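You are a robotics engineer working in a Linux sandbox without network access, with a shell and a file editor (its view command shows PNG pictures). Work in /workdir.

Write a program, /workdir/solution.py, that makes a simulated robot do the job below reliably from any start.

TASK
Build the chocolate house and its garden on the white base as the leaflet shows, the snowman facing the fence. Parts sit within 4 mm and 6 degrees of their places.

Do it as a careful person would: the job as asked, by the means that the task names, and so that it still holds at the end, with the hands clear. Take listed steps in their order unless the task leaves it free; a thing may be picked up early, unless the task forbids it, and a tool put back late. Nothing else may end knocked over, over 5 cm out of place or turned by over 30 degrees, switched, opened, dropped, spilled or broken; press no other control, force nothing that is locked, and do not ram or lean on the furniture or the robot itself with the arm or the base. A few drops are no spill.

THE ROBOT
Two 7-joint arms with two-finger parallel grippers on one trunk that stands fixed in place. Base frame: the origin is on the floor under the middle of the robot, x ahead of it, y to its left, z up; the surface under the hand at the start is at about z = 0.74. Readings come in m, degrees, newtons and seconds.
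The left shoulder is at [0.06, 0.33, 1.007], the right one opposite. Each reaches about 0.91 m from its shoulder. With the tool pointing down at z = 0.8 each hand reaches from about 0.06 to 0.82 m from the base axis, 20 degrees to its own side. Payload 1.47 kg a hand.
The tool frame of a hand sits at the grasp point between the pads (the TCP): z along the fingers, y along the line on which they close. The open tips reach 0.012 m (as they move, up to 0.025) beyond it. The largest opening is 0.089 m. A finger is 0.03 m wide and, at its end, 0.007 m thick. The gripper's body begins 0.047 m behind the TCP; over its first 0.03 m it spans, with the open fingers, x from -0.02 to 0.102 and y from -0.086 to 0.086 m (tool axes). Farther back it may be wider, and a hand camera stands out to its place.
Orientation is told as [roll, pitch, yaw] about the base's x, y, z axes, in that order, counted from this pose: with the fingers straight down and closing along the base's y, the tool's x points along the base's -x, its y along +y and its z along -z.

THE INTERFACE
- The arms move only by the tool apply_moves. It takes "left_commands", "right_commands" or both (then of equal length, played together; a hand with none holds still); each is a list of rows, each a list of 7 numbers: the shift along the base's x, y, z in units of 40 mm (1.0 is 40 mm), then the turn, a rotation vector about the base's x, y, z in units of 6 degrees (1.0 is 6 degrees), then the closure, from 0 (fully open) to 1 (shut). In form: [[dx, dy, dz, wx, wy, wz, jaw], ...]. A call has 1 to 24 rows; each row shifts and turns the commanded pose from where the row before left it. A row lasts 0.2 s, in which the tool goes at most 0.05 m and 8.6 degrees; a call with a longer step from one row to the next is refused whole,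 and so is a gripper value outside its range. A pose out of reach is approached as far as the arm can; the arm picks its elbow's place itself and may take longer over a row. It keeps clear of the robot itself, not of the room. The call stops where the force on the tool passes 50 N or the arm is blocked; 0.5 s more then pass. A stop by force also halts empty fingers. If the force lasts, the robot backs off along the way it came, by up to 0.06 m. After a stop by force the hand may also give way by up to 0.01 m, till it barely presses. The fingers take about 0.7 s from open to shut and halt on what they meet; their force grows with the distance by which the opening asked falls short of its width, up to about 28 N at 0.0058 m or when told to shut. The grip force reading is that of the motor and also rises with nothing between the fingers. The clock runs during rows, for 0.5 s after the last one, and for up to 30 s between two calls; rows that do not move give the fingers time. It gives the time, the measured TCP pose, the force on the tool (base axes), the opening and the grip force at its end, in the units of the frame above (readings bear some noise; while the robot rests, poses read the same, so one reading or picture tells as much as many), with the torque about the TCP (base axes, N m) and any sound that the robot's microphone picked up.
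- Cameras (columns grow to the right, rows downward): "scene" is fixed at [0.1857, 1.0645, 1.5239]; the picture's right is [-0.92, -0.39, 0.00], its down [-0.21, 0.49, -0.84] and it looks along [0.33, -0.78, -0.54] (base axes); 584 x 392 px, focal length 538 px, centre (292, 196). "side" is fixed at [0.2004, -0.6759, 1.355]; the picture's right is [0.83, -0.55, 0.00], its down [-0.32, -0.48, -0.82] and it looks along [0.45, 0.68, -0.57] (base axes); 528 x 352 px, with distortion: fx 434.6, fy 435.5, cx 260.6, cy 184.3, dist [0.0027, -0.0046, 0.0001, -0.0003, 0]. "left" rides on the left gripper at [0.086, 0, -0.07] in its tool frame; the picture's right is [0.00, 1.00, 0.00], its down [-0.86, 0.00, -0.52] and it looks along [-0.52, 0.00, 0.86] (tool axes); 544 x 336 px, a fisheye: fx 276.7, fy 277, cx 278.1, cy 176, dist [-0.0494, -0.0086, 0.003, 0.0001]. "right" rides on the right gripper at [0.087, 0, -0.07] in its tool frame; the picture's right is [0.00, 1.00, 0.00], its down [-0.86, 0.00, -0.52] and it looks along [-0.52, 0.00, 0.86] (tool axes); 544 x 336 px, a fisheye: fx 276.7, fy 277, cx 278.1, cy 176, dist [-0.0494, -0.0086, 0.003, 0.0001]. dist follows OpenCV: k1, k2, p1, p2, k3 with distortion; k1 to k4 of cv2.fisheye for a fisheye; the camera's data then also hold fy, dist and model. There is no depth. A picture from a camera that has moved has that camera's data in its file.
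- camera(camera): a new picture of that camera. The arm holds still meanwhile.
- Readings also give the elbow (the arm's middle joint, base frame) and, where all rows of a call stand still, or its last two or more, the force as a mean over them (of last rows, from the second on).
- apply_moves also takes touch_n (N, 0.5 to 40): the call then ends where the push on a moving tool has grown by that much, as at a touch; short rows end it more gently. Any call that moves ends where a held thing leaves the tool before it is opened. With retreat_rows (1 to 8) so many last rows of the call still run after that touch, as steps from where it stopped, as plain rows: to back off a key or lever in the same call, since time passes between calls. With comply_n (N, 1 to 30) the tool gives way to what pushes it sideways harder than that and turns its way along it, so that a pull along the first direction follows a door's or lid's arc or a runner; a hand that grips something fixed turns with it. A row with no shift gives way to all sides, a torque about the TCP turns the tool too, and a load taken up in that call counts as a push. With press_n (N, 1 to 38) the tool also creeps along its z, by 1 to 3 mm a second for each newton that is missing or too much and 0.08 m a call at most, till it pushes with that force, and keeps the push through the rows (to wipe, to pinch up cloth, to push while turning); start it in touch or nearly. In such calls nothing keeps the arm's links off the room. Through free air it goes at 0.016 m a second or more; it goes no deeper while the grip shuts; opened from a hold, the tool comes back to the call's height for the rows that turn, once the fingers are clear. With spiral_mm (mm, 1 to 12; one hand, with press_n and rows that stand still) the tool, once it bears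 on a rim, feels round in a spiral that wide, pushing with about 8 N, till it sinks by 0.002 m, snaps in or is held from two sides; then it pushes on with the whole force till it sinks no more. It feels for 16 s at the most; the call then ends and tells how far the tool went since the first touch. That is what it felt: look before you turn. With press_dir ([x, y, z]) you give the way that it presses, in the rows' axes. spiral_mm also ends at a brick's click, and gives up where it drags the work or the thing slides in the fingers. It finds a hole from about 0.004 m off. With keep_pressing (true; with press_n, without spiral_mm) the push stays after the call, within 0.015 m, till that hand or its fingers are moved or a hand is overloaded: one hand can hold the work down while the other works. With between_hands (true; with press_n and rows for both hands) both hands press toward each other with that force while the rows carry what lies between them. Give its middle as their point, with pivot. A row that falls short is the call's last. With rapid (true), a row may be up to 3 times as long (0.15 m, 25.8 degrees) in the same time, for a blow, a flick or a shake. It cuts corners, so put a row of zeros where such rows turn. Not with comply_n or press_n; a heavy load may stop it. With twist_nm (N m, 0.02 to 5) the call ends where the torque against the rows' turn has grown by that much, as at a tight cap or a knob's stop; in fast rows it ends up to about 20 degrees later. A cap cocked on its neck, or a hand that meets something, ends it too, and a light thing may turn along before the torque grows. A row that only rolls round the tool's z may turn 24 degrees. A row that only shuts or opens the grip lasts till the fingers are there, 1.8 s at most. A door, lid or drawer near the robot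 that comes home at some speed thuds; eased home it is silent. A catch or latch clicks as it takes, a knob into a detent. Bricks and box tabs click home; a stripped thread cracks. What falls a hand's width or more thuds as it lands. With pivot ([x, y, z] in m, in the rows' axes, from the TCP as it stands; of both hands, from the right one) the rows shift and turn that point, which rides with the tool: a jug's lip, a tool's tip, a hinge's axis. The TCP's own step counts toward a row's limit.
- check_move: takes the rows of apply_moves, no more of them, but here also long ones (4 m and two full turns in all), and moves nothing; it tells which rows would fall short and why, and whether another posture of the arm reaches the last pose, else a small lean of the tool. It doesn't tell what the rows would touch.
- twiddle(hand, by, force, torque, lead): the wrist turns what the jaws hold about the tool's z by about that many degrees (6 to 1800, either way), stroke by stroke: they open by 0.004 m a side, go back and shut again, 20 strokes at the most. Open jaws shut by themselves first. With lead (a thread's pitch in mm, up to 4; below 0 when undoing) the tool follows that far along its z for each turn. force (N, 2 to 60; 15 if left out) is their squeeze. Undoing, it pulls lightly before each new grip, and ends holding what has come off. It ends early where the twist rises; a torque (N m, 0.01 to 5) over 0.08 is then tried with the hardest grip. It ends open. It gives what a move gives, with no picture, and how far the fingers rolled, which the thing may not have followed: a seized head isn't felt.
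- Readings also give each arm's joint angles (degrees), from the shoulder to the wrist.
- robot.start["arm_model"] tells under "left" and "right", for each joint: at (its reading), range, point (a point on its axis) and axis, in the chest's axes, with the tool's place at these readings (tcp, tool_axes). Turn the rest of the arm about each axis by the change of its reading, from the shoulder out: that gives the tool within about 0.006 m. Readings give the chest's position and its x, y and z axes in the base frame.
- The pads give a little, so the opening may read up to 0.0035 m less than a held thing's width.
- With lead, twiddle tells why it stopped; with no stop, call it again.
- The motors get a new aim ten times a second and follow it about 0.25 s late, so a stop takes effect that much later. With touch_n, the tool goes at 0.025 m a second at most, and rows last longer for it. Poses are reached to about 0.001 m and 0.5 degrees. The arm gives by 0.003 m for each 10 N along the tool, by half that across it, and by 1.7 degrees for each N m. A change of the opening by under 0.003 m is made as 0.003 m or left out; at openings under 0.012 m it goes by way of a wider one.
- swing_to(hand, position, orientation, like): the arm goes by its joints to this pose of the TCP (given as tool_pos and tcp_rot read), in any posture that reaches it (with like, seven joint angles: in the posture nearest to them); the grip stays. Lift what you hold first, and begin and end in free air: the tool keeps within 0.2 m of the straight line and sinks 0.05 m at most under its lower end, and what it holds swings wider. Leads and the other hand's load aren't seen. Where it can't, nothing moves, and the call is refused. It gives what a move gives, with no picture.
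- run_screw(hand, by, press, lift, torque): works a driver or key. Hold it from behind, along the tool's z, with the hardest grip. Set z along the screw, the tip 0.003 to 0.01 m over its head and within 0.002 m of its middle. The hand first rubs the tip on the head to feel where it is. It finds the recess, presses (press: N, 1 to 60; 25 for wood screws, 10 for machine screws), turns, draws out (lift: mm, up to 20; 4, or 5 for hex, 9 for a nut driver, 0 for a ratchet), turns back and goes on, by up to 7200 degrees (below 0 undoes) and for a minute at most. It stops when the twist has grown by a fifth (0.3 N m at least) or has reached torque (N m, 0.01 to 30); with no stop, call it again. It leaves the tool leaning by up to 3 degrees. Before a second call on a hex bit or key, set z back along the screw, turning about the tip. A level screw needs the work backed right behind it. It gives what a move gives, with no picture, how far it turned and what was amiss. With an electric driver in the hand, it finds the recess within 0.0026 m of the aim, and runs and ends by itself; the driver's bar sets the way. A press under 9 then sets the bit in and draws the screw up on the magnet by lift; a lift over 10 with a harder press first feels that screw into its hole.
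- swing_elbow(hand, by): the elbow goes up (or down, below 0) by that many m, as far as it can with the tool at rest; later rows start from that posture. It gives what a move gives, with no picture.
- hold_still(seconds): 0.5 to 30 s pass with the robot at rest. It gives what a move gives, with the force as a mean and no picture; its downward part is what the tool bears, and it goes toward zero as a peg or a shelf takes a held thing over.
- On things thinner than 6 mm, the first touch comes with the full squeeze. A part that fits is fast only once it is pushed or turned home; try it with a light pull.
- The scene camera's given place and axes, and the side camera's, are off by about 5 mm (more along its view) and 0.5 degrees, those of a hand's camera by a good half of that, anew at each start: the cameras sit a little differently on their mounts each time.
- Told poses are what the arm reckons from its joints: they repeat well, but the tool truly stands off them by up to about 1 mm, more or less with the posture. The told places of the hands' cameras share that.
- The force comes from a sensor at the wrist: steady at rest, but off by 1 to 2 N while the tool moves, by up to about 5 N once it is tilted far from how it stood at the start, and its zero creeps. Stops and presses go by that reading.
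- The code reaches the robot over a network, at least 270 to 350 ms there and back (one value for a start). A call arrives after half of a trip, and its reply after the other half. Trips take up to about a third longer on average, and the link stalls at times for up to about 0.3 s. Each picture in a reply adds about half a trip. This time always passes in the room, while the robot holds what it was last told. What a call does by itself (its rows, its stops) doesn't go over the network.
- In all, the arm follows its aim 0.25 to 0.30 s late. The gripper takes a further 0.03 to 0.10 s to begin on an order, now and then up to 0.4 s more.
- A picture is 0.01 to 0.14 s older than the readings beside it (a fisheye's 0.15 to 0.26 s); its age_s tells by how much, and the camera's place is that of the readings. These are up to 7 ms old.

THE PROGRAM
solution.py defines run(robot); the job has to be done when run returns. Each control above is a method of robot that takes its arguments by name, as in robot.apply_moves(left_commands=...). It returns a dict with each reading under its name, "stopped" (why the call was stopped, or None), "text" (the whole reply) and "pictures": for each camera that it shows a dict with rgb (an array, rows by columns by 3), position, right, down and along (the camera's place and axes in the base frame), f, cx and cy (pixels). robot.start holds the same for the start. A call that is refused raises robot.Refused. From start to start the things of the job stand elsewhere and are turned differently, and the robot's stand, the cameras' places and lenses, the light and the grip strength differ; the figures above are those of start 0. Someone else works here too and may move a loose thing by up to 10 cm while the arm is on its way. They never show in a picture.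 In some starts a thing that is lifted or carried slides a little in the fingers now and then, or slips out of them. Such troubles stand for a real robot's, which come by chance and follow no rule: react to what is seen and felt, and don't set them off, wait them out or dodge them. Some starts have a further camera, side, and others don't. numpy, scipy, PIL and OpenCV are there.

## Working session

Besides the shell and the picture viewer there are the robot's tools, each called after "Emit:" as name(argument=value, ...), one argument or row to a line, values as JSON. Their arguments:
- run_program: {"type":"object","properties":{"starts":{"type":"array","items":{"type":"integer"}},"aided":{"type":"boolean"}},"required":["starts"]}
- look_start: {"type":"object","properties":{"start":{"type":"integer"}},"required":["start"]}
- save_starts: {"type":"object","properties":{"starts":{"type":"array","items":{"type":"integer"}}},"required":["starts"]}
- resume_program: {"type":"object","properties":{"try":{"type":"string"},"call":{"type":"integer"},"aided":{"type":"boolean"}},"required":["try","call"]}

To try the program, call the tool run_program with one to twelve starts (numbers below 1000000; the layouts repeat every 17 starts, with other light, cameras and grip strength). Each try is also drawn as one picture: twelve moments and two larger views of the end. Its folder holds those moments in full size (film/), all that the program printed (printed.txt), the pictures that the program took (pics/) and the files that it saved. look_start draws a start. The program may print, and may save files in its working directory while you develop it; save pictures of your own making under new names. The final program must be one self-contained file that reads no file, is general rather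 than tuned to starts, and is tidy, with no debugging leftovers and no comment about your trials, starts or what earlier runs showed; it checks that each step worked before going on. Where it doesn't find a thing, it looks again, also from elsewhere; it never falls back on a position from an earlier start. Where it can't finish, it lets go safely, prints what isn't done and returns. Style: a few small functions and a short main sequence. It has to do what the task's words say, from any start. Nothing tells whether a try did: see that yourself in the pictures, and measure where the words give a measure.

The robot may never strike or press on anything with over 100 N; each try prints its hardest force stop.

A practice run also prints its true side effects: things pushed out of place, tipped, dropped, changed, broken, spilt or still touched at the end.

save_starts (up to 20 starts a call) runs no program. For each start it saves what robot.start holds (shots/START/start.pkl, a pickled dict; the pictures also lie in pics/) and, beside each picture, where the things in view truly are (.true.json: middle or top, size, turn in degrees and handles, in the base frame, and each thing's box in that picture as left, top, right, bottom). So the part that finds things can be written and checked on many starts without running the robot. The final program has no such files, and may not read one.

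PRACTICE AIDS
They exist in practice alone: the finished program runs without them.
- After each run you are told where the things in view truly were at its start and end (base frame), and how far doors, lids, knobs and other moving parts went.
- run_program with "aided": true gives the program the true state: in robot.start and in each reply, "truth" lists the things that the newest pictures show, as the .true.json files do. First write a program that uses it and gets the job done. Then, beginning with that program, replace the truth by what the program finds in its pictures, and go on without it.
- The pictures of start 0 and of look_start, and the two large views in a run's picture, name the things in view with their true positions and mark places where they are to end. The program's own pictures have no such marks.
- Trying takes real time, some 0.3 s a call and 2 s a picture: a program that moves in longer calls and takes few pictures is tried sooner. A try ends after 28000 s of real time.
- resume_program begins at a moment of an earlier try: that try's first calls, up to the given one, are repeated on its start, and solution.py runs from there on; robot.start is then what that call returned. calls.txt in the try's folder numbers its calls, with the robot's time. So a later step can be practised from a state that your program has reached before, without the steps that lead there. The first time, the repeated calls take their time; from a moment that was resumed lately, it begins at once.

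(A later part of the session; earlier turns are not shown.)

```bash
cd /workdir; ls; ls src dev; wc -l src/*.py; cat src/a_geometry.py src/b_kit.py
```

```text
__pycache__
dev
pics
runs
shots
solution.py
src
start0
v
dev:
ba.py
ba2.py
build.sh
cam.py
core.py
e1.py
e2.py
e3.py
e4.py
e5.py
e6.py
e7.py
hook.py
kin.py
lay.py
lib0.py
show.py
src_013
t_col.py
t_dims.py
t_find.py
t_hand.py
t_plan.py
t_rack.py
t_search.py
t_tray.py
tools.py
v1.py
v2.py
v3.py
v4.py
v5.py
x1.py
x2.py
x3.py
x4.py

src:
a_geometry.py
b_kit.py
c_vision.py
d_arm.py
e_parts.py
f_scene.py
g_plan.py
h_job.py
  203 src/a_geometry.py
   55 src/b_kit.py
  296 src/c_vision.py
  194 src/d_arm.py
   64 src/e_parts.py
  101 src/f_scene.py
  107 src/g_plan.py
  151 src/h_job.py
 1171 total
"""Build the chocolate house and its garden, in the order of the leaflet.

Lengths are in mm, angles in degrees and poses are 4 x 4 matrices in the robot's base frame.
"""
import collections
import functools
import itertools

import cv2
import numpy as np
from numpy.linalg import inv, norm
from scipy import ndimage
from scipy.optimize import least_squares
from scipy.spatial import ConvexHull
from scipy.spatial.transform import Rotation


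class Trouble(Exception):
    """A step did not work."""


# ---------------------------------------------------------------- poses

def shift(x=0.0, y=0.0, z=0.0):
    pose = np.eye(4)
    pose[:3, 3] = x, y, z
    return pose


def twist(step):
    """The pose given by a shift and a rotation vector."""
    pose = shift(*step[:3])
    pose[:3, :3] = Rotation.from_rotvec(step[3:6], degrees=True).as_matrix()
    return pose


def untwist(pose):
    return np.r_[pose[:3, 3], Rotation.from_matrix(pose[:3, :3]).as_rotvec(degrees=True)]


def turn(axis, angle):
    return twist(angle * np.eye(6)[3 + "xyz".index(axis)])


def carry(pose, points):
    return points @ pose[:3, :3].T + pose[:3, 3]


def unit(vectors):
    return vectors / (norm(vectors, axis=-1, keepdims=True) + 1e-12)


def bearing(vector):
    return np.degrees(np.arctan2(vector[1], vector[0]))


def gap(start, goal):
    """Shift and turn from one pose to another, in the base's axes."""
    return np.r_[goal[:3, 3] - start[:3, 3], untwist(goal @ inv(start))[3:]]


def stepped(pose, step):
    """The pose shifted, and turned about its own origin, in the base's axes."""
    return shift(*pose[:3, 3]) @ twist(step) @ shift(*-pose[:3, 3]) @ pose


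DOWN = turn("y", 180)


# ---------------------------------------------------------------- shapes

class Solid:
    """A convex solid: its bounding planes and points along its edges."""

    def __init__(self, corners, colour=None, spacing=2.5):
        self.corners, self.colour = np.array(corners, float), colour
        hull = ConvexHull(self.corners)
        self.planes = np.unique(hull.equations.round(5), axis=0)
        self.middle = self.corners.mean(0)
        self.radius = norm(self.corners - self.middle, axis=1).max()
        edges = []
        for face, others in enumerate(hull.neighbors):
            for corner, other in enumerate(others):
                first, second = hull.equations[[face, other], :3]
                if face < other and first @ second < 0.9999:
                    a, b = self.corners[np.delete(hull.simplices[face], corner)]
                    edges += [[p, unit(b - a), first, second, first + second] for p in dots(a, b, spacing)]
        self.edges = np.array(edges)

    def entry(self, origin, rays):
        """How far along each unit ray the solid begins; infinite for a miss."""
        found = np.full(len(rays), np.inf)
        near = norm(np.cross(rays, self.middle - origin), axis=1) < self.radius
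        slope = rays[near] @ self.planes[:, :3].T + 1e-12
        length = -(self.planes @ np.r_[origin, 1]) / slope
        enter = np.where(slope < 0, length, -np.inf).max(1)
        leave = np.where(slope > 0, length, np.inf).min(1)
        found[near] = np.where((enter < leave) & (enter > 0), enter, np.inf)
        return found

    def depths(self, points):
        """How far each point lies outside; below zero within."""
        return (points @ self.planes[:, :3].T + self.planes[:, 3]).max(1)

    def distance(self, points, limit=30.0):
        return self.depths(points[norm(points - self.middle, axis=1) < self.radius + limit]).min(initial=limit)


class Shape:
    """Convex solids joined rigidly. Marks are edges drawn on a face; they stand in for the outline."""

    def __init__(self, solids, marks=None):
        self.solids, self.marks = solids, marks
        self.edges = np.concatenate([solid.edges for solid in solids])
        self.points = self.edges[:, 0]
        self.middle = (self.points.min(0) + self.points.max(0)) / 2


class Thing:
    """A shape at a pose. It moves along with its carrier, if it has one."""

    def __init__(self, name, shape, pose=np.eye(4), carrier=None):
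        self.name, self.shape, self.local, self.carrier = name, shape, pose, carrier
        self.upright = True

    @property
    def pose(self):
        return self.local if self.carrier is None else self.carrier.pose @ self.local

    @pose.setter
    def pose(self, pose):
        self.local = pose if self.carrier is None else inv(self.carrier.pose) @ pose

    @property
    def middle(self):
        return carry(self.pose, self.shape.middle)

    def put_on(self, carrier):
        pose = self.pose
        self.carrier = carrier
        self.pose = pose

    def at(self, pose):
        return Thing(self.name, self.shape, pose)

    def entry(self, origin, rays):
        local = inv(self.pose)
        origin, rays = carry(local, origin), rays @ local[:3, :3].T
        return np.min([solid.entry(origin, rays) for solid in self.shape.solids], axis=0)

    def distance(self, other):
        """The clearance to another thing, up to 30 mm; below zero where they overlap."""
        found = []
        for a, b in ((self, other), (other, self)):
            points = carry(inv(a.pose) @ b.pose, b.shape.points)
            found += [solid.distance(points) for solid in a.shape.solids]
        return min(found)


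def dots(a, b, spacing):
    count = max(1, round(norm(b - a) / spacing))
    return a + (np.arange(count)[:, None] + 0.5) / count * (b - a)


def box(xs, ys, zs, colour=None, spacing=2.5):
    return Solid(list(itertools.product(xs, ys, zs)), colour, spacing)


def plate(outline, colour, thickness=7.0, x=0.0):
    """A convex outline in x and z, given thickness along y."""
    return Solid([(x + u, y, v) for u, v in outline for y in (-thickness / 2, thickness / 2)], colour)


def mirrored(half):
    return half + [(-u, v) for u, v in half if u]


def turned(profile, colour, sides=20):
    """A convex profile of (radius, z) swept round the z axis."""
    angles = np.arange(sides) * 2 * np.pi / sides
    return Solid([(r * np.cos(a), r * np.sin(a), z) for r, z in profile for a in angles], colour)


def ball(radius, height, colour, top=80):
    angles = np.radians(np.linspace(-80, top, 11))
    return turned([(radius * np.cos(a), height + radius * np.sin(a)) for a in angles], colour)


def rim(corners, z, spacing=3.0):
    """Edge marks round a level polygon; the dark side is to the left of its course."""
    corners = np.array([(x, y, z) for x, y in corners], float)
    up, marks = np.array([0.0, 0.0, 1.0]), []
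    for a, b in zip(corners, np.roll(corners, -1, axis=0)):
        marks += [[p, unit(b - a), up, -up, np.cross(up, unit(b - a))] for p in dots(a, b, spacing)]
    return np.array(marks)


def oblong(x, y, half_x, half_y):
    return [(x - half_x, y - half_y), (x + half_x, y - half_y), (x + half_x, y + half_y), (x - half_x, y + half_y)]


def circle(x, y, radius, sides=16):
    return [(x + radius * np.cos(a), y + radius * np.sin(a)) for a in np.arange(sides) * 2 * np.pi / sides]


# ---------------------------------------------------------------- the kit
# A part's origin is the middle of its foot. The base's origin is the middle of its top, with the fence toward -y.

BOARD, SOCKET = 16.0, 10.0
SLOPE = np.degrees(np.arctan(0.75))

SLOTS = [(0, -24.5, 50.35, 3.85), (0, 68.5, 50.35, 3.85), (-46.5, 22, 3.85, 40.85), (46.5, 22, 3.85, 40.85),
         (0, -34.5, 14.35, 3.85), (-101, 45, 9.35, 3.85), (101, 45, 9.35, 3.85),
         (-80, -74, 35.35, 3.85), (80, -74, 35.35, 3.85)]
HOLES = [(97, -25, 6.45), (-26, -74, 5.45), (26, -74, 5.45)]

SLAB = box((-130, 130), (-90, 90), (-BOARD, 0), "white", 5)
BASE = Shape([SLAB], np.concatenate([rim(oblong(*slot), 0) for slot in SLOTS] + [rim(circle(*hole), 0) for hole in HOLES]
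                                    + [SLAB.edges[SLAB.edges[:, 0, 2] > -0.1]]))
RACK = Shape([box((-70, 70), (-108, 108), (-BOARD, 0), spacing=8)])
TRAY = Shape([box((-97, 97), (-104, 100), (-BOARD, 0), spacing=8)])
GABLE = Shape([plate(mirrored([(50, 0), (50, 62.5), (0, 100)]), "brown")]
              + [plate([(side * u, v) for u, v in outline], "brown") for side in (-1, 1) for outline in
                 ([(50, 50), (58.5, 50), (57, 57.3), (50, 62.5)], [(58.5, 50), (65.4, 60), (61.2, 62.9), (57, 57.3)])])
WALL = Shape([plate(mirrored([(40.5, 0), (40.5, 61)]), "brown")])
DOOR = Shape([plate(mirrored([(14, 0)] + circle(0, 42, 14)[:4] + [(0, 56)]), "red")])
ROOF = Shape([box((-34, 34), (-61, 61), (3.7, 10.7), "dark"), plate([(20, 10.7), (0, 31), (-20, 10.7)], "brown", 24)])
WAFER = Shape([Solid([(x, y, z) for x in (-60, 60) for y, z in circle(0, 6.5, 6.5, 20)])])
TREE = Shape([plate(mirrored(half), "green") for half in
              ([(9, 0), (9, 18)], [(25, 18), (12, 42)], [(19, 42), (8, 63)], [(13.5, 63), (0, 88)])])
BODY = Shape([ball(17.7, 23, "cream", 66), turned([(6, 0), (6, 7)], "cream")])
HEAD = Shape([ball(12, 18.3, None), turned([(3.5, 0), (3.5, 8)], None), turned([(12.5, 28), (12.5, 30)], "dark"),
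              turned([(8, 30), (8, 41)], "dark"),
              Solid([(x, -11, z) for x, z in circle(0, 18.3, 2, 8)] + [(0, -20, 18.3)], None, 1)])
STICK = Shape([turned([(5, 0), (5, 60)], "candy")])
FENCE = Shape([plate(mirrored([(7, 0), (7, 33), (0, 40)]), "orange", x=x) for x in range(-28, 29, 14)])
BEYOND = Shape([box((-2000, 2000), (-2000, 2000), (-1000, 0), spacing=4000)])


@functools.lru_cache(None)
def hand_shape(opening):
    """The gripper with its camera and wrist, in the tool's frame."""
    half = opening / 2
    tip = fingertip(opening)
    finger = [(half, tip), (half + 7, tip), (half + 32, tip - 59), (half + 26, tip - 68), (half, tip - 45)]
    knuckle = [(half + 32, tip - 59), (60 + 0.31 * opening, -42 - 0.28 * opening), (62, -85), (20, -80)]
    solids = [Solid([(x, side * y, z) for x in (-width, width) for y, z in outline], spacing=4)
              for side in (-1, 1) for outline, width in ((finger, 15.5), (knuckle, 9))]
    body = [(x, y, z) for xs, half_y, z in (((-22, 30), 42, -47), ((-34, 38), 52, -62), ((-45, 45), 52, -270))
            for x in xs for y in (-half_y, half_y)]
    camera = [(x, y, z) for x, z in ((74, -78), (90, -58), (112, -80), (45, -140), (35, -125)) for y in (-15, 15)]
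    return Shape(solids + [Solid(body, spacing=6), Solid(camera, spacing=5),
                           box((-64, -34), (-20, 20), (-125, -78), spacing=5)])


def fingertip(opening):
    """How far the tips reach beyond the TCP; the fingers ride on a parallelogram."""
    return np.sqrt(55 ** 2 - (opening / 2 - 9) ** 2) - 29.9
```

```bash
cd /workdir; cat src/c_vision.py
```

```text
# ---------------------------------------------------------------- seeing

CELL = 4.0
WORKSPACE = np.stack(np.mgrid[280:860:CELL, -560:561:CELL, -2:115:CELL], axis=-1).astype(np.float32)

# Brightness, redness and blueness on a log scale against the table's wood, with their spread.
TONES = {"wood": ((0, 0, 0), (0.35, 0.05, 0.06)), "board": ((-0.15, 0.1, -0.1), (0.35, 0.05, 0.06)),
         "white": ((0.5, -0.14, 0.2), (0.35, 0.04, 0.05)), "cream": ((0.3, -0.09, 0.08), (0.3, 0.035, 0.05)),
         "brown": ((-0.7, 0.25, -0.08), (0.3, 0.08, 0.09)), "dark": ((-1.1, 0.12, 0.1), (0.33, 0.09, 0.08)),
         "red": ((-0.4, 0.65, 0.2), (0.4, 0.2, 0.12)), "green": ((-0.6, -0.5, -0.32), (0.4, 0.17, 0.14)),
         "orange": ((-0.35, 0.28, -0.42), (0.35, 0.12, 0.11)), "candy": ((0.05, 0.15, 0.2), (0.35, 0.14, 0.08))}


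def sample(image, pixels):
    pixels = pixels.astype(np.float32)
    return cv2.remap(image, pixels[..., 0], pixels[..., 1], cv2.INTER_CUBIC, borderMode=cv2.BORDER_REPLICATE)


def told_camera(picture):
    pose = shift(*1000 * np.array(picture["position"]))
    pose[:3, :3] = Rotation.from_matrix(np.array([picture[k] for k in ("right", "down", "along")]).T).as_matrix()
    return pose


class View:
    """A picture from a hand's fisheye camera, with that hand in the way."""

    def __init__(self, picture, camera, hand):
        self.rgb = np.asarray(picture["rgb"], np.float32)
        self.focal = np.array([picture["f"], picture.get("fy", picture["f"])])
        self.centre = np.array([picture["cx"], picture["cy"]])
        self.lens = np.r_[np.array(picture["dist"])[3::-1], 1.0]
        self.camera, self.hand = camera, hand
        lit = (cv2.blur(self.rgb.max(2), (3, 3)) > 9).astype(np.uint8)
        self.field = cv2.erode(cv2.fillConvexPoly(0 * lit, cv2.convexHull(cv2.findNonZero(lit)), 1),
                               np.ones((9, 9), np.uint8), borderValue=0)
        self.clear = self.without(self.field, [Thing("fingers", Shape(hand.shape.solids[:4]), hand.pose)])
        self.likeness = self.cells = None

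    def pixels(self, points):
        local = (points - self.camera[:3, 3]) @ self.camera[:3, :3]
        angle = np.minimum(np.arctan2(norm(local[..., :2], axis=-1), local[..., 2]), 1.5)
        return unit(local[..., :2]) * (angle * np.polyval(self.lens, angle ** 2))[..., None] * self.focal + self.centre

    def without(self, mask, things):
        """A mask of the picture with some things cut out."""
        mask = mask.copy()
        for thing in things:
            for solid in thing.shape.solids:
                cv2.fillConvexPoly(mask, cv2.convexHull(np.int32(self.pixels(carry(thing.pose, solid.edges[:, 0])))), 0)
        return mask

    @staticmethod
    def shows(pixels, mask):
        column, row = np.clip(pixels.round().astype(int), 0, np.array(mask.shape[::-1]) - 1).T
        return mask[row, column].T > 0

    def colours(self, points, others):
        """The colour at each point; nan where the point is hidden."""
        pixels, sight = self.pixels(points), points - self.camera[:3, 3]
        seen = self.shows(pixels, self.clear)
        for other in others:
            seen &= other.entry(self.camera[:3, 3], unit(sight)) > norm(sight, axis=1) - 1
        return np.where(seen[:, None], sample(self.rgb, pixels[None])[0].clip(0), np.nan)

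    def tones(self, table):
        """For each colour of the kit, how much each pixel looks like it, taking the table's wood as the measure."""
        if self.likeness is None:
            level = np.log(cv2.GaussianBlur(self.rgb, (0, 0), 0.8) + 8)
            tone = np.dstack([level.mean(2), level[..., 0] - level[..., 1], level[..., 2] - level[..., 1]])
            wood = self.pixels(WORKSPACE[:, :, 0].reshape(-1, 3) + (0, 0, table))
            column, row = wood[self.shows(wood, self.clear)].round().astype(int).T
            tone -= np.median(tone[row, column], axis=0)
            near = {name: np.exp(-0.5 * (((tone - mean) / spread) ** 2).sum(2)) for name, (mean, spread) in TONES.items()}
            total = sum(near.values()) + 0.003
            self.likeness = {name: np.float32(value / total) for name, value in near.items()}
        return self.likeness

    def workspace(self, table):
        """For each cell of the space over the table: its pixel's number, and how much this view counts for it."""
        if self.cells is None:
            points = WORKSPACE + (0, 0, table)
            column, row = np.moveaxis(self.pixels(points).round().astype(np.int32), -1, 0)
            height, width = self.field.shape
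            inside = (row >= 0) & (row < height) & (column >= 0) & (column < width)
            closeness = (380 / norm(points - self.camera[:3, 3], axis=-1).clip(200)) ** 3
            self.cells = inside * (row * width + column), np.float16(inside * closeness)
        return self.cells

    def outline(self, thing, others):
        """The points of a thing's outline that the picture should show, with the direction out of the thing."""
        eye = self.camera[:3, 3]
        edges = thing.shape.edges if thing.shape.marks is None else thing.shape.marks
        points = carry(thing.pose, edges[:, 0])
        tangent, first, second, outward = np.moveaxis(edges[:, 1:] @ thing.pose[:3, :3].T, 1, 0)
        sight = points - eye
        normal = unit(np.cross(tangent, sight))
        normal *= np.sign((normal * outward).sum(1))[:, None]
        keep = ((first * sight).sum(1) * (second * sight).sum(1) < 0) & self.shows(self.pixels(points), self.field)
        keep &= norm(np.cross(tangent, unit(sight)), axis=1) > 0.25
        points, normal, sight = points[keep], normal[keep], sight[keep]
        depth = norm(sight, axis=1)
        inner, outer = (unit(unit(sight) + side * 1.5 / self.focal[0] * normal) for side in (-1, 1))
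        seen = np.ones(len(points), bool)
        if thing.shape.marks is None:
            seen = np.isinf(thing.entry(eye, outer))
        for other in [self.hand] + others:
            if other is not thing:
                seen &= (other.entry(eye, inner) > depth - 1) & (other.entry(eye, outer) > depth - 1)
        return points[seen], normal[seen]


class Trace:
    """The strength of edges found across the outline of some things in one view."""
    STEP = 0.25

    def __init__(self, view, things, others, reach):
        self.view = view
        self.points, normal = map(np.concatenate, zip(*[view.outline(thing, others) for thing in things]))
        self.start = view.pixels(self.points)
        along = unit(view.pixels(self.points + 0.1 * unit(np.cross(normal, self.points - view.camera[:3, 3])))
                     - self.start)
        self.across = along[:, ::-1] * (1, -1)
        self.across *= np.sign(((view.pixels(self.points + 0.1 * normal) - self.start) * self.across).sum(1))[:, None]
        self.offsets = np.arange(-reach - 2, reach + 2.01, self.STEP)
        self.strength = np.zeros((len(self.points), len(self.offsets)))
        if len(self.points):
            line = self.start[:, None] + self.offsets[:, None] * self.across[:, None]
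            profile = sum(sample(view.rgb, line + k * along[:, None]) for k in (-1, 0, 1)) / 3
            slope = ndimage.gaussian_filter1d(profile, 2.5, axis=1, order=1) / self.STEP
            strength = norm(slope, axis=2) if things[0].shape.marks is None else np.maximum(-slope.sum(2) / 1.73, 0)
            self.strength = strength / (norm(profile, axis=2).mean(1, keepdims=True) + 60)

    def moved(self, change):
        """How many pixels each point goes across its edge when the things are moved."""
        return ((self.view.pixels(carry(change, self.points)) - self.start) * self.across).sum(1)

    def nearest(self, expected):
        """The offset of the clear edge closest to the expected one; nan where there is none."""
        before, here, after = self.strength[:, :-2], self.strength[:, 1:-1], self.strength[:, 2:]
        peak = (here > before) & (here >= after) & (here > 0.018)
        peak &= here > 0.45 * ndimage.maximum_filter1d(here, 13, axis=1)
        place = self.offsets[1:-1] + self.STEP * 0.5 * (before - after) / np.minimum(before - 2 * here + after, -1e-9)
        miss = np.where(peak, abs(place - expected[:, None]), np.inf)
        return np.where(peak.any(1), place[np.arange(len(place)), miss.argmin(1)], np.nan)


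def best_trial(traces, slopes, spans):
    """The step that lays the outline on the most edges, sought on ever finer grids."""
    count = int(min(15, 7000 ** (1 / len(spans)))) | 1
    grid = np.array(list(itertools.product(np.linspace(-1, 1, count), repeat=len(spans))))
    rows = np.arange(0, len(slopes), 1 + len(slopes) // 400)
    strength, slopes = np.concatenate([trace.strength for trace in traces])[rows], slopes[rows]
    best = np.zeros(len(spans))
    for zoom in (1.0, 0.3):
        blur = max(1.0, zoom * np.median(norm(slopes * spans, axis=1)) / count / Trace.STEP)
        score = ndimage.gaussian_filter1d(strength / (strength + 0.04), blur, axis=1)
        score -= score.mean(1, keepdims=True)
        trials = best + zoom * spans * grid
        columns = np.rint(trials @ slopes.T / Trace.STEP + score.shape[1] // 2).astype(int)
        inside = (columns >= 0) & (columns < score.shape[1])
        best = trials[(score[np.arange(len(rows)), columns * inside] * inside).sum(1).argmax()]
    return best


def fit(thing, views, others, spans, traced=None):
    """Move a thing so that its outline, or that of what it carries, lies on the pictures' edges.

    spans holds how far it may be off along and about its own axes. Returns the share of the outline that is met."""
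    spans = np.array(spans, float)
    free = np.flatnonzero(spans)
    total, share = np.zeros(len(free)), 0.0

    def change(step):
        return thing.pose @ twist(step @ np.eye(6)[free]) @ inv(thing.pose)

    for stage in range(3):
        traces = [Trace(view, traced or [thing], others, 3 if stage else 16) for view in views]
        slopes = np.array([np.concatenate([trace.moved(change(0.01 * axis)) for trace in traces]) / 0.01
                           for axis in np.eye(len(free))]).T
        if len(slopes) < 12:
            return 0.0
        step = np.r_[np.zeros(len(free)) if stage else best_trial(traces, slopes, spans[free]), 0.0]
        slopes = np.c_[slopes, np.ones(len(slopes))]
        ends = np.cumsum([len(trace.points) for trace in traces])[:-1]
        prior = np.diag(np.r_[1 / spans[free] ** 2, 10.0])
        for scale in (1.5, 1.0, 0.7, 0.5, 0.5):
            expected = slopes @ step
            found = np.concatenate([t.nearest(e) for t, e in zip(traces, np.split(expected, ends))])
            miss = np.nan_to_num(found - expected, nan=99.0)
            weighted = slopes.T / (1 + (miss / scale) ** 2) ** 2
            step += np.linalg.solve(weighted @ slopes + prior, weighted @ miss - prior @ (step + np.r_[total, 0]))
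        thing.pose, total, share = change(step[:-1]) @ thing.pose, total + step[:-1], np.mean(abs(miss) < 0.8)
    return share


def colour_probes(thing, traced):
    """For each colour, points in a thing's frame that should show it, and points that lie just beside it."""
    random, probes = np.random.default_rng(0), {}
    for part in traced:
        for solid in filter(lambda solid: solid.colour, part.shape.solids):
            margin = (14, 14, 0) if part.upright else 14
            points = random.uniform(solid.corners.min(0) - margin, solid.corners.max(0) + margin, (6000, 3))
            points = points[(points[:, 2] > SOCKET) | (part is thing)]
            outside = np.min([other.depths(points) for other in part.shape.solids if other.colour == solid.colour], axis=0)
            for group, chosen in zip(probes.setdefault(solid.colour, ([], [])), (solid.depths(points) < -0.5, outside > 6)):
                group.extend(carry(inv(thing.pose) @ part.pose, points[chosen][:int(min(solid.radius, 70))]))
    return {colour: [np.float32(group) for group in groups] for colour, groups in probes.items()}


def colour_volume(colour, views, known, table):
    """How much each cell of the workspace shows a colour, going by the pixels that no known thing explains."""
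    total, weight = 0.0, 0.3
    for view in views:
        pixel, closeness = view.workspace(table)
        counts = np.float32(view.without(view.clear, known)).ravel()[pixel] * closeness
        total, weight = total + counts * view.tones(table)[colour].ravel()[pixel], weight + counts
    return total / weight


def likely_poses(thing, traced, views, known, table, count=5):
    """The poses anywhere on the table at which the colours match best, each with its score."""
    random, probes = np.random.default_rng(0), colour_probes(thing, traced)
    volumes = {colour: colour_volume(colour, views, known, table) for colour in probes}
    main = max(probes, key=lambda colour: len(probes[colour][0]))
    middle, corner = probes[main][0].mean(0), WORKSPACE[0, 0, 0] + (0, 0, table)
    turning, shifting = np.array([(0, 0, 1), (1, 1, 0)] if thing.upright else [(1, 1, 1)] * 2)

    def scores(turns, places):
        def shown(colour, points):
            cells = np.rint((places[:, None] - corner + (points - middle) @ turns.as_matrix().transpose(0, 2, 1)) / CELL)
            index = np.ravel_multi_index(np.moveaxis(cells.astype(int), -1, 0), WORKSPACE.shape[:3], mode="clip")
            return (volumes[colour].ravel()[index] * (cells[..., 2] >= 0)).mean(1)
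        return np.prod([(shown(colour, inside) - 0.8 * shown(colour, beside)).clip(0) + 0.02
                        for colour, (inside, beside) in probes.items()], axis=0) ** (1 / len(probes))

    def climb(spin, place):
        for spread in (14, 10, 7, 5, 3, 2):
            steps = spread * random.normal(size=(100, 6)) * (np.arange(100) > 0)[:, None]
            turns, places = Rotation.from_rotvec(2 * steps[:, 3:] * turning, True) * spin, place + steps[:, :3] * shifting
            found = scores(turns, places)
            spin, place = turns[found.argmax()], places[found.argmax()]
        return shift(*place) @ twist(np.r_[0, 0, 0, spin.as_rotvec(True)]) @ shift(*-middle), found.max()

    chance = np.float64(volumes[main].ravel()) ** 3 + 1e-12
    anchors = WORKSPACE.reshape(-1, 3)[random.choice(chance.size, 12000, p=chance / chance.sum())] + (0, 0, table)
    turns = Rotation.from_quat(random.normal(size=(len(anchors), 4)) * np.r_[turning, 1])
    places = anchors - turns.apply(random.choice(probes[main][0], len(anchors)) - middle)
    places[:, shifting == 0] = thing.pose[2, 3] + middle[2]
    seeds = spread_out(places, scores(turns, places), 40, 4)
    found = [climb(turns[seed], places[seed]) for seed in seeds]
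    return [found[index] for index in spread_out(np.array([carry(pose, middle) for pose, _ in found]),
                                                 np.array([score for _, score in found]), count, 1)]


def spread_out(places, scores, count, crowd):
    """The numbers of the places that score best, with no more than a crowd of them close together."""
    chosen = []
    for index in np.argsort(-scores):
        if len(chosen) < count and (norm(places[chosen] - places[index], axis=1) < 30).sum() < crowd:
            chosen.append(index)
    return chosen


def face_roof(roof, views, others):
    """Turn a roof's model so that the scallops of its icing bulge toward its eave."""
    icing = np.array([(x + 6 * abs(np.sin(np.pi * y / 19.5)) ** 0.7, y, 11)
                      for x in (-27, -9.6, 7.8, 25.2) for y in np.r_[-58:-19:1.5, 20:59:1.5]])

    def brightness(pose):
        colours = np.concatenate([view.colours(carry(pose, icing), others) for view in views])
        return np.nanmean(np.r_[colours.mean(1), 0.0])

    poses = roof.pose, roof.pose @ turn("z", 180)
    roof.pose = max(poses, key=lambda pose: max(brightness(pose @ shift(x)) for x in np.arange(-3, 3.1, 0.5)))
    return True


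def face_head(head, views, others):
    """Turn the head's model so that its nose lies on the orange in the pictures, or else points away unseen."""
    yaws = np.arange(360)
    strip = np.array([(x, -y, 18.3) for x in (0, -4, 4) for y in np.arange(13, 18.1)])
    points = np.concatenate([carry(head.pose @ turn("z", yaw), strip) for yaw in yaws])
    hiding = [Thing("skull", Shape(HEAD.solids[:-1]), head.pose)] + [other for other in others if other is not head]
    score = 0.0
    for view in views:
        level = np.log(view.colours(points, hiding) + 8).reshape(len(yaws), 3, -1, 3)
        orange = level[..., 0] - level[..., 2]
        score += np.nan_to_num(orange[:, 0] - np.fmax(orange[:, 1], orange[:, 2])).mean(1)
    score = ndimage.gaussian_filter1d(score, 2, mode="wrap")
    seen = score.max() > 0.2
    behind = bearing(carry(inv(head.pose), np.mean([view.camera[:3, 3] for view in views], axis=0))) - 90
    head.pose = head.pose @ turn("z", yaws[score.argmax()] if seen else behind)
    return seen
```

```bash
cd /workdir; cat src/d_arm.py src/e_parts.py
```

```text
# ---------------------------------------------------------------- the arms

FULL_OPENING = 88.9
CLEAR_HEIGHT, TRAVEL_HEIGHT = 900.0, 1000.0


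class Chain:
    """An arm's kinematics, for postures with the elbow up."""

    def __init__(self, start, side):
        model, chest = start["arm_model"][side], np.array(start["chest axes"])
        origin = 1000 * np.array(start["chest position"])
        self.at, self.limits = np.array(model["at"]), np.array(model["range"])
        self.points = 1000 * np.array(model["point"]) @ chest + origin
        self.axes = unit(np.array(model["axis"]) @ chest)
        self.tool = shift(*1000 * np.array(model["tcp"]) @ chest + origin)
        self.tool[:3, :3] = Rotation.from_matrix((np.array(model["tool_axes"]) @ chest).T).as_matrix()
        self.shoulder = self.points[0]

    def forward(self, joints):
        """The tool's pose and each joint's point and axis, for a stack of postures."""
        pose, points, axes = np.tile(np.eye(4), (len(joints), 1, 1)), [], []
        for point, axis, angles in zip(self.points, self.axes, (joints - self.at).T):
            points.append(pose[:, :3] @ np.r_[point, 1])
            axes.append(pose[:, :3, :3] @ axis)
            link = np.tile(np.eye(4), (len(joints), 1, 1))
            link[:, :3, :3] = Rotation.from_rotvec(angles[:, None] * axis, degrees=True).as_matrix()
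            link[:, :3, 3] = point - link[:, :3, :3] @ point
            pose = pose @ link
        return pose @ self.tool, np.stack(points, 1), np.stack(axes, 1)

    def solve(self, goals):
        """Joint angles for a stack of tool poses, and the strain of each: 0 at ease, 1 or more out of reach."""
        goals = np.array(goals)
        wrist = goals[:, :3, 3] - 200 * goals[:, :3, 2] - self.shoulder
        joints = np.tile([0.0, 10, 0, 95, 0, 70, 0], (len(goals), 1))
        joints[:, 0] = np.degrees(np.arctan2(wrist[:, 1], wrist[:, 0])) * np.sign(self.axes[0, 2])
        for step in range(30):
            pose, points, axes = self.forward(joints)
            spin = Rotation.from_matrix(goals[:, :3, :3] @ pose[:, :3, :3].transpose(0, 2, 1)).as_rotvec()
            error = np.c_[goals[:, :3, 3] - pose[:, :3, 3], 250 * spin]
            slopes = np.concatenate([np.cross(axes, pose[:, None, :3, 3] - points), 250 * axes], axis=2)
            slopes[:, slice(0, 6) if step < 3 else 2] = 0
            change = np.linalg.solve(slopes @ slopes.transpose(0, 2, 1) + 300 * np.eye(7), slopes @ error[..., None])
            joints += np.degrees(change[..., 0]).clip(-(60 if step < 3 else 20), 60 if step < 3 else 20)
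        joints = (joints + 180) % 360 - 180
        room = np.minimum(joints - self.limits[:, 0], self.limits[:, 1] - joints).min(1)
        stretch = norm(points[:, 5] - self.shoulder, axis=1)
        strain = np.max([(stretch - 570) / 78, (330 - stretch) / 70, (25 - room) / 20, (40 - abs(joints[:, 5])) / 25,
                         norm(error, axis=1) - 1], axis=0)
        return joints, strain.clip(0)


class Arm:
    """One arm with its gripper and camera."""

    def __init__(self, robot, side):
        self.robot, self.side, self.chain = robot, side, Chain(robot.start, side)
        self.sign = 1 if side == "left" else -1
        self.bias = np.zeros(6)
        self.read(robot.start)
        self.opening = min(self.width, FULL_OPENING)
        mount = inv(self.pose) @ told_camera(robot.start["pictures"][side])
        self.told_mount = self.mount = (shift(mount[0, 3], 0, mount[2, 3]) @ turn("y", np.degrees(np.arcsin(mount[0, 2])))
                                        @ turn("z", 90))

    def read(self, reply):
        self.reading = shift(*1000 * np.array(reply[self.side + "_tool_pos"]))
        self.reading[:3, :3] = Rotation.from_euler("xyz", reply[self.side + "_tcp_rot"], degrees=True).as_matrix()
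        self.pose = stepped(self.reading @ DOWN, self.bias)
        self.width = 1000 * reply[self.side + "_gripper_width"]
        self.force = np.array(reply[self.side + "_wrist_force"])
        self.squeeze = reply[self.side + "_grip_force"]
        return reply["stopped"]

    def play(self, steps, **options):
        """Play shifts and turns; return why the robot stopped early, if it did."""
        jaw = float(np.clip(1 - self.opening / FULL_OPENING, 0, 1))
        rows = [[*map(float, np.array(step) / (40, 40, 40, 6, 6, 6)), jaw] for step in steps]
        for first in range(0, len(rows), 24):
            reply = self.robot.apply_moves(**{self.side + "_commands": rows[first:first + 24]}, **options)
            if self.read(reply):
                return reply["stopped"]
        return None

    def line(self, *goals, stride=40.0, **options):
        """Go straight from pose to pose, by stride mm a row at most, and settle."""
        steps = []
        for start, goal in zip((self.pose, *goals), goals):
            step = gap(start, goal)
            count = int(max(norm(step[:3]) / stride, norm(step[3:]) / 7)) + 1
            steps += [step / count] * count + [np.zeros(6)]
        return self.play(steps + [np.zeros(6)], **options)

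    def nudge(self, goal):
        """Make a small correction as part of a larger move, since the arm ignores steps that are too fine."""
        askew = norm(gap(self.pose, goal)[5]) > 0.18 or norm(gap(self.pose, goal)[3:]) > 0.7
        self.line(stepped(goal, [0, 0, 4, 0, 0, 1.5 * askew]), goal)

    def grip(self, opening):
        self.opening = opening
        return self.play([np.zeros(6)])

    def reaches(self, poses):
        return self.chain.solve(poses)[1] < 1

    def aloft(self, pose):
        """The nearest pose at travelling height that is easy to reach."""
        inward = unit((self.chain.shoulder - pose[:3, 3]) * (1, 1, 0))
        poses = [shift(*back * inward) @ raised(pose, TRAVEL_HEIGHT) for back in range(0, 161, 20)]
        return poses[(self.chain.solve(poses)[1] + 0.05 * np.arange(len(poses))).argmin()]

    def swing(self, goal):
        """Go by the joints, with the elbow up; False if the robot finds no way."""
        turned_by = Rotation.from_matrix((goal @ DOWN)[:3, :3]).as_euler("xyz", degrees=True)
        try:
            self.read(self.robot.swing_to(hand=self.side, position=(goal[:3, 3] / 1000).tolist(),
                                          orientation=turned_by.tolist(), like=self.chain.solve([goal])[0][0].tolist()))
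        except self.robot.Refused:
            return False
        return True

    def cross(self, goal, splits=3):
        """Swing to a pose at travelling height, in shorter legs where one would dip or is refused."""
        way = self.chain.forward(np.linspace(*self.chain.solve([self.pose, goal])[0], 9))[0]
        if (way[:, 2, 3].min() > TRAVEL_HEIGHT - 35 or not splits) and self.swing(goal):
            return
        if not splits:
            raise Trouble(f"the {self.side} arm finds no way")
        self.cross(self.aloft(way[4]), splits - 1)
        self.cross(goal, splits - 1)

    def travel(self, goal):
        """Go straight up, across at travelling height and straight down to a pose in free air."""
        if self.pose[2, 3] < TRAVEL_HEIGHT - 10:
            self.line(raised(self.pose, CLEAR_HEIGHT), self.aloft(self.pose))
        self.cross(self.aloft(goal))
        stopped = self.line(raised(goal, CLEAR_HEIGHT), goal) if norm(gap(self.pose, goal)) > 3 else None
        if norm(gap(self.pose, goal)) > 6:
            raise Trouble(f"the {self.side} arm fell short: {stopped}")

    def park(self):
        pose = tool_pose((280, 500 * self.sign, 1060), 0)
        if norm(gap(self.pose, pose)) > 10:
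            self.travel(pose)

    def look(self):
        """Take a picture. Its camera's place tells the tool's pose more finely than the readings do."""
        picture = self.robot.camera(camera=self.side)["pictures"][self.side]
        self.pose = told_camera(picture) @ inv(self.told_mount)
        self.bias = gap(self.reading @ DOWN, self.pose)
        return View(picture, self.pose @ self.mount, Thing("hand", hand_shape(round(self.width)), self.pose))


def raised(pose, height):
    return shift(0, 0, max(0, height - pose[2, 3])) @ pose


def tool_pose(place, yaw, lean=0.0):
    """The tool at a place with its camera toward yaw, leaning toward the camera's side."""
    return shift(*place) @ turn("z", yaw) @ turn("y", lean) @ turn("x", 180)


def calibrate(arm, base):
    """Find how the camera truly sits on the hand, from looks at the base from all round. Returns those looks."""
    outward = (base.pose[:3, 3] - arm.chain.shoulder) * (1, 1, 0)
    above = base.pose[:3, 3] + (0, 0, 130) - unit(outward) * max(0, norm(outward) - 620)
    poses = [tool_pose(above, bearing(outward) + yaw) for yaw in (-135, -45, 45, 135)]
    poses += [tool_pose(above + (0, 0, 10) - 70 * unit(outward), bearing(outward) + yaw, lean)
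              for yaw, lean in ((150, 12), (0, -35))]
    looks = []
    for pose in itertools.compress(poses, arm.reaches(poses)):
        arm.travel(pose)
        view, seen = arm.look(), base.at(base.pose)
        fit(seen, [view], [], (14, 14, 8, 0, 0, 3))
        if fit(seen, [view], [], (2, 2, 2, 1, 1, 1)) > 0.6:
            points = view.outline(seen, [])[0][::3]
            looks.append((view, carry(inv(seen.pose), points), view.pixels(points)))
    if len(looks) < 4:
        raise Trouble(f"the {arm.side} camera doesn't see the base well")

    def misses(guess):
        for view, _, _ in looks:
            view.camera = view.hand.pose @ arm.mount @ twist(guess[:6])
        pose = base.pose @ shift(*guess[6:9]) @ turn("z", guess[9])
        return np.concatenate([(view.pixels(carry(pose, points)) - pixels).ravel() for view, points, pixels in looks]
                              + [guess[:6] * (0.3, 0.3, 0.3, 3, 3, 3)])

    best = least_squares(misses, np.zeros(10), loss="soft_l1", f_scale=0.7).x
    arm.mount = arm.mount @ twist(best[:6])
    base.pose = base.pose @ shift(*best[6:9]) @ turn("z", best[9])
    return [view for view, _, _ in looks]


# ---------------------------------------------------------------- the parts, their seats and how they are held

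class Kind:
    """A kind of part.

    width: its width between the pads. squeeze: the opening asked for to hold it, 0 unless it is soft.
    holds: for each way to hold it, the fingertips' place on the part, and the yaw and lean of the hand.
    turns: the turns about its own z axis that leave it the same.
    slant: how far it comes in sideways for each mm down. face: finds which way it faces.
    rests: further slots in which it may wait for the other hand; None if it waits on the table."""

    def __init__(self, name, shape, seats, width, holds, squeeze=0.0, turns=(0, 180), slant=(0, 0), face=None, rests=()):
        self.name, self.shape, self.seats, self.rests = name, shape, seats, rests
        self.width, self.squeeze, self.opening, self.release = width, squeeze, width + 14, width + 7
        self.grasps = [tool_pose(*hold) @ shift(0, 0, -fingertip(width)) for hold in holds]
        self.turns = [turn("z", angle) for angle in turns]
        self.slant, self.face = np.r_[slant, 1.0], face


def sine(angle):
    return np.sin(np.radians(angle))


def around(height, reach=15, leans=(0, 12, -12, 24, -24)):
    """Holds with the fingertips reaching so far beyond a point on the part's axis."""
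    return [((-reach * sine(lean), 0, height - reach * sine(90 + lean)), 0, lean) for lean in leans]


def sockets(*places, yaw=0):
    return [shift(x, y, -SOCKET) @ turn("z", yaw) for x, y in places]


ANY_TURN = range(0, 360, 15)
RIDGE = shift(0, 22, 100 - SOCKET)

FENCES = Kind("fence", FENCE, sockets((-80, -74), (80, -74)), 7, around(35, 8, (0, 10, -10, 20, -20)))
GABLES = Kind("gable", GABLE, sockets((0, 68.5), (0, -24.5)), 7, around(80))
WALLS = Kind("side wall", WALL, sockets((-46.5, 22), (46.5, 22), yaw=90), 7, around(54, leans=(0, 10, -10)))
DOORS = Kind("door", DOOR, sockets((0, -34.5)), 28,
             [((0, 4.3 - 15 * sine(90 + lean), 25 - 15 * sine(lean)), -90, lean) for lean in (10, 15, 20)],
             slant=(0, -0.2), rests=FENCES.seats)
ROOFS = Kind("roof", ROOF, [RIDGE @ turn("z", yaw) @ turn("y", SLOPE) @ shift(36.3, 0, -3.7) for yaw in (0, 180)], 24,
             [((-16 * sine(lean), 0, 12.7 + 15.5 * abs(sine(lean))), yaw, lean * sine(90 + yaw))
              for yaw in (0, 180) for lean in (-36, -24, -12, 0, 12, 24)], turns=(0,), face=face_roof, rests=None)
WAFERS = Kind("wafer", WAFER, [RIDGE @ shift(0, 0, 3.5) @ turn("z", 90)], 12,
              [((0, 0, 2.5 + 15.5 * abs(sine(lean))), 0, lean) for lean in (0, 7, -7, 14, -14)], squeeze=10.5)
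TREES = Kind("tree", TREE, sockets((-101, 45), (101, 45)), 7, around(64), rests=FENCES.seats)
BODIES = Kind("snowman's body", BODY, [shift(97, -25, -6.5)], 34, around(23, 8), squeeze=31.5, turns=ANY_TURN, rests=None)
HEADS = Kind("snowman's head", HEAD, [shift(97, -25, 26)], 15,
             [((0, 0, 31.5 + 10 * abs(sine(lean))), yaw, lean) for yaw in range(0, 360, 15) for lean in (0, 12, -12, 22, -22)],
             squeeze=13, turns=(0,), face=face_head, rests=None)
STICKS = Kind("candy stick", STICK, sockets((-26, -74), (26, -74)), 10, around(52), turns=ANY_TURN)

LEAFLET = [GABLES, WALLS, DOORS, ROOFS, WAFERS, TREES, BODIES, HEADS, STICKS, FENCES]
ON_RACK = [(DOORS, 0, -84), (WALLS, 0, -42), (WALLS, 0, 0), (GABLES, 0, 42), (GABLES, 0, 84)]
ON_TRAY = [(TREES, -47, 77), (TREES, 47, 77), (FENCES, -47, 33), (FENCES, 47, 33), (STICKS, -72, -19), (STICKS, -26, -19)]


class Part(Thing):
    def __init__(self, kind, pose, carrier=None):
        super().__init__(kind.name, kind.shape, pose, carrier)
        self.kind, self.seat = kind, None
```

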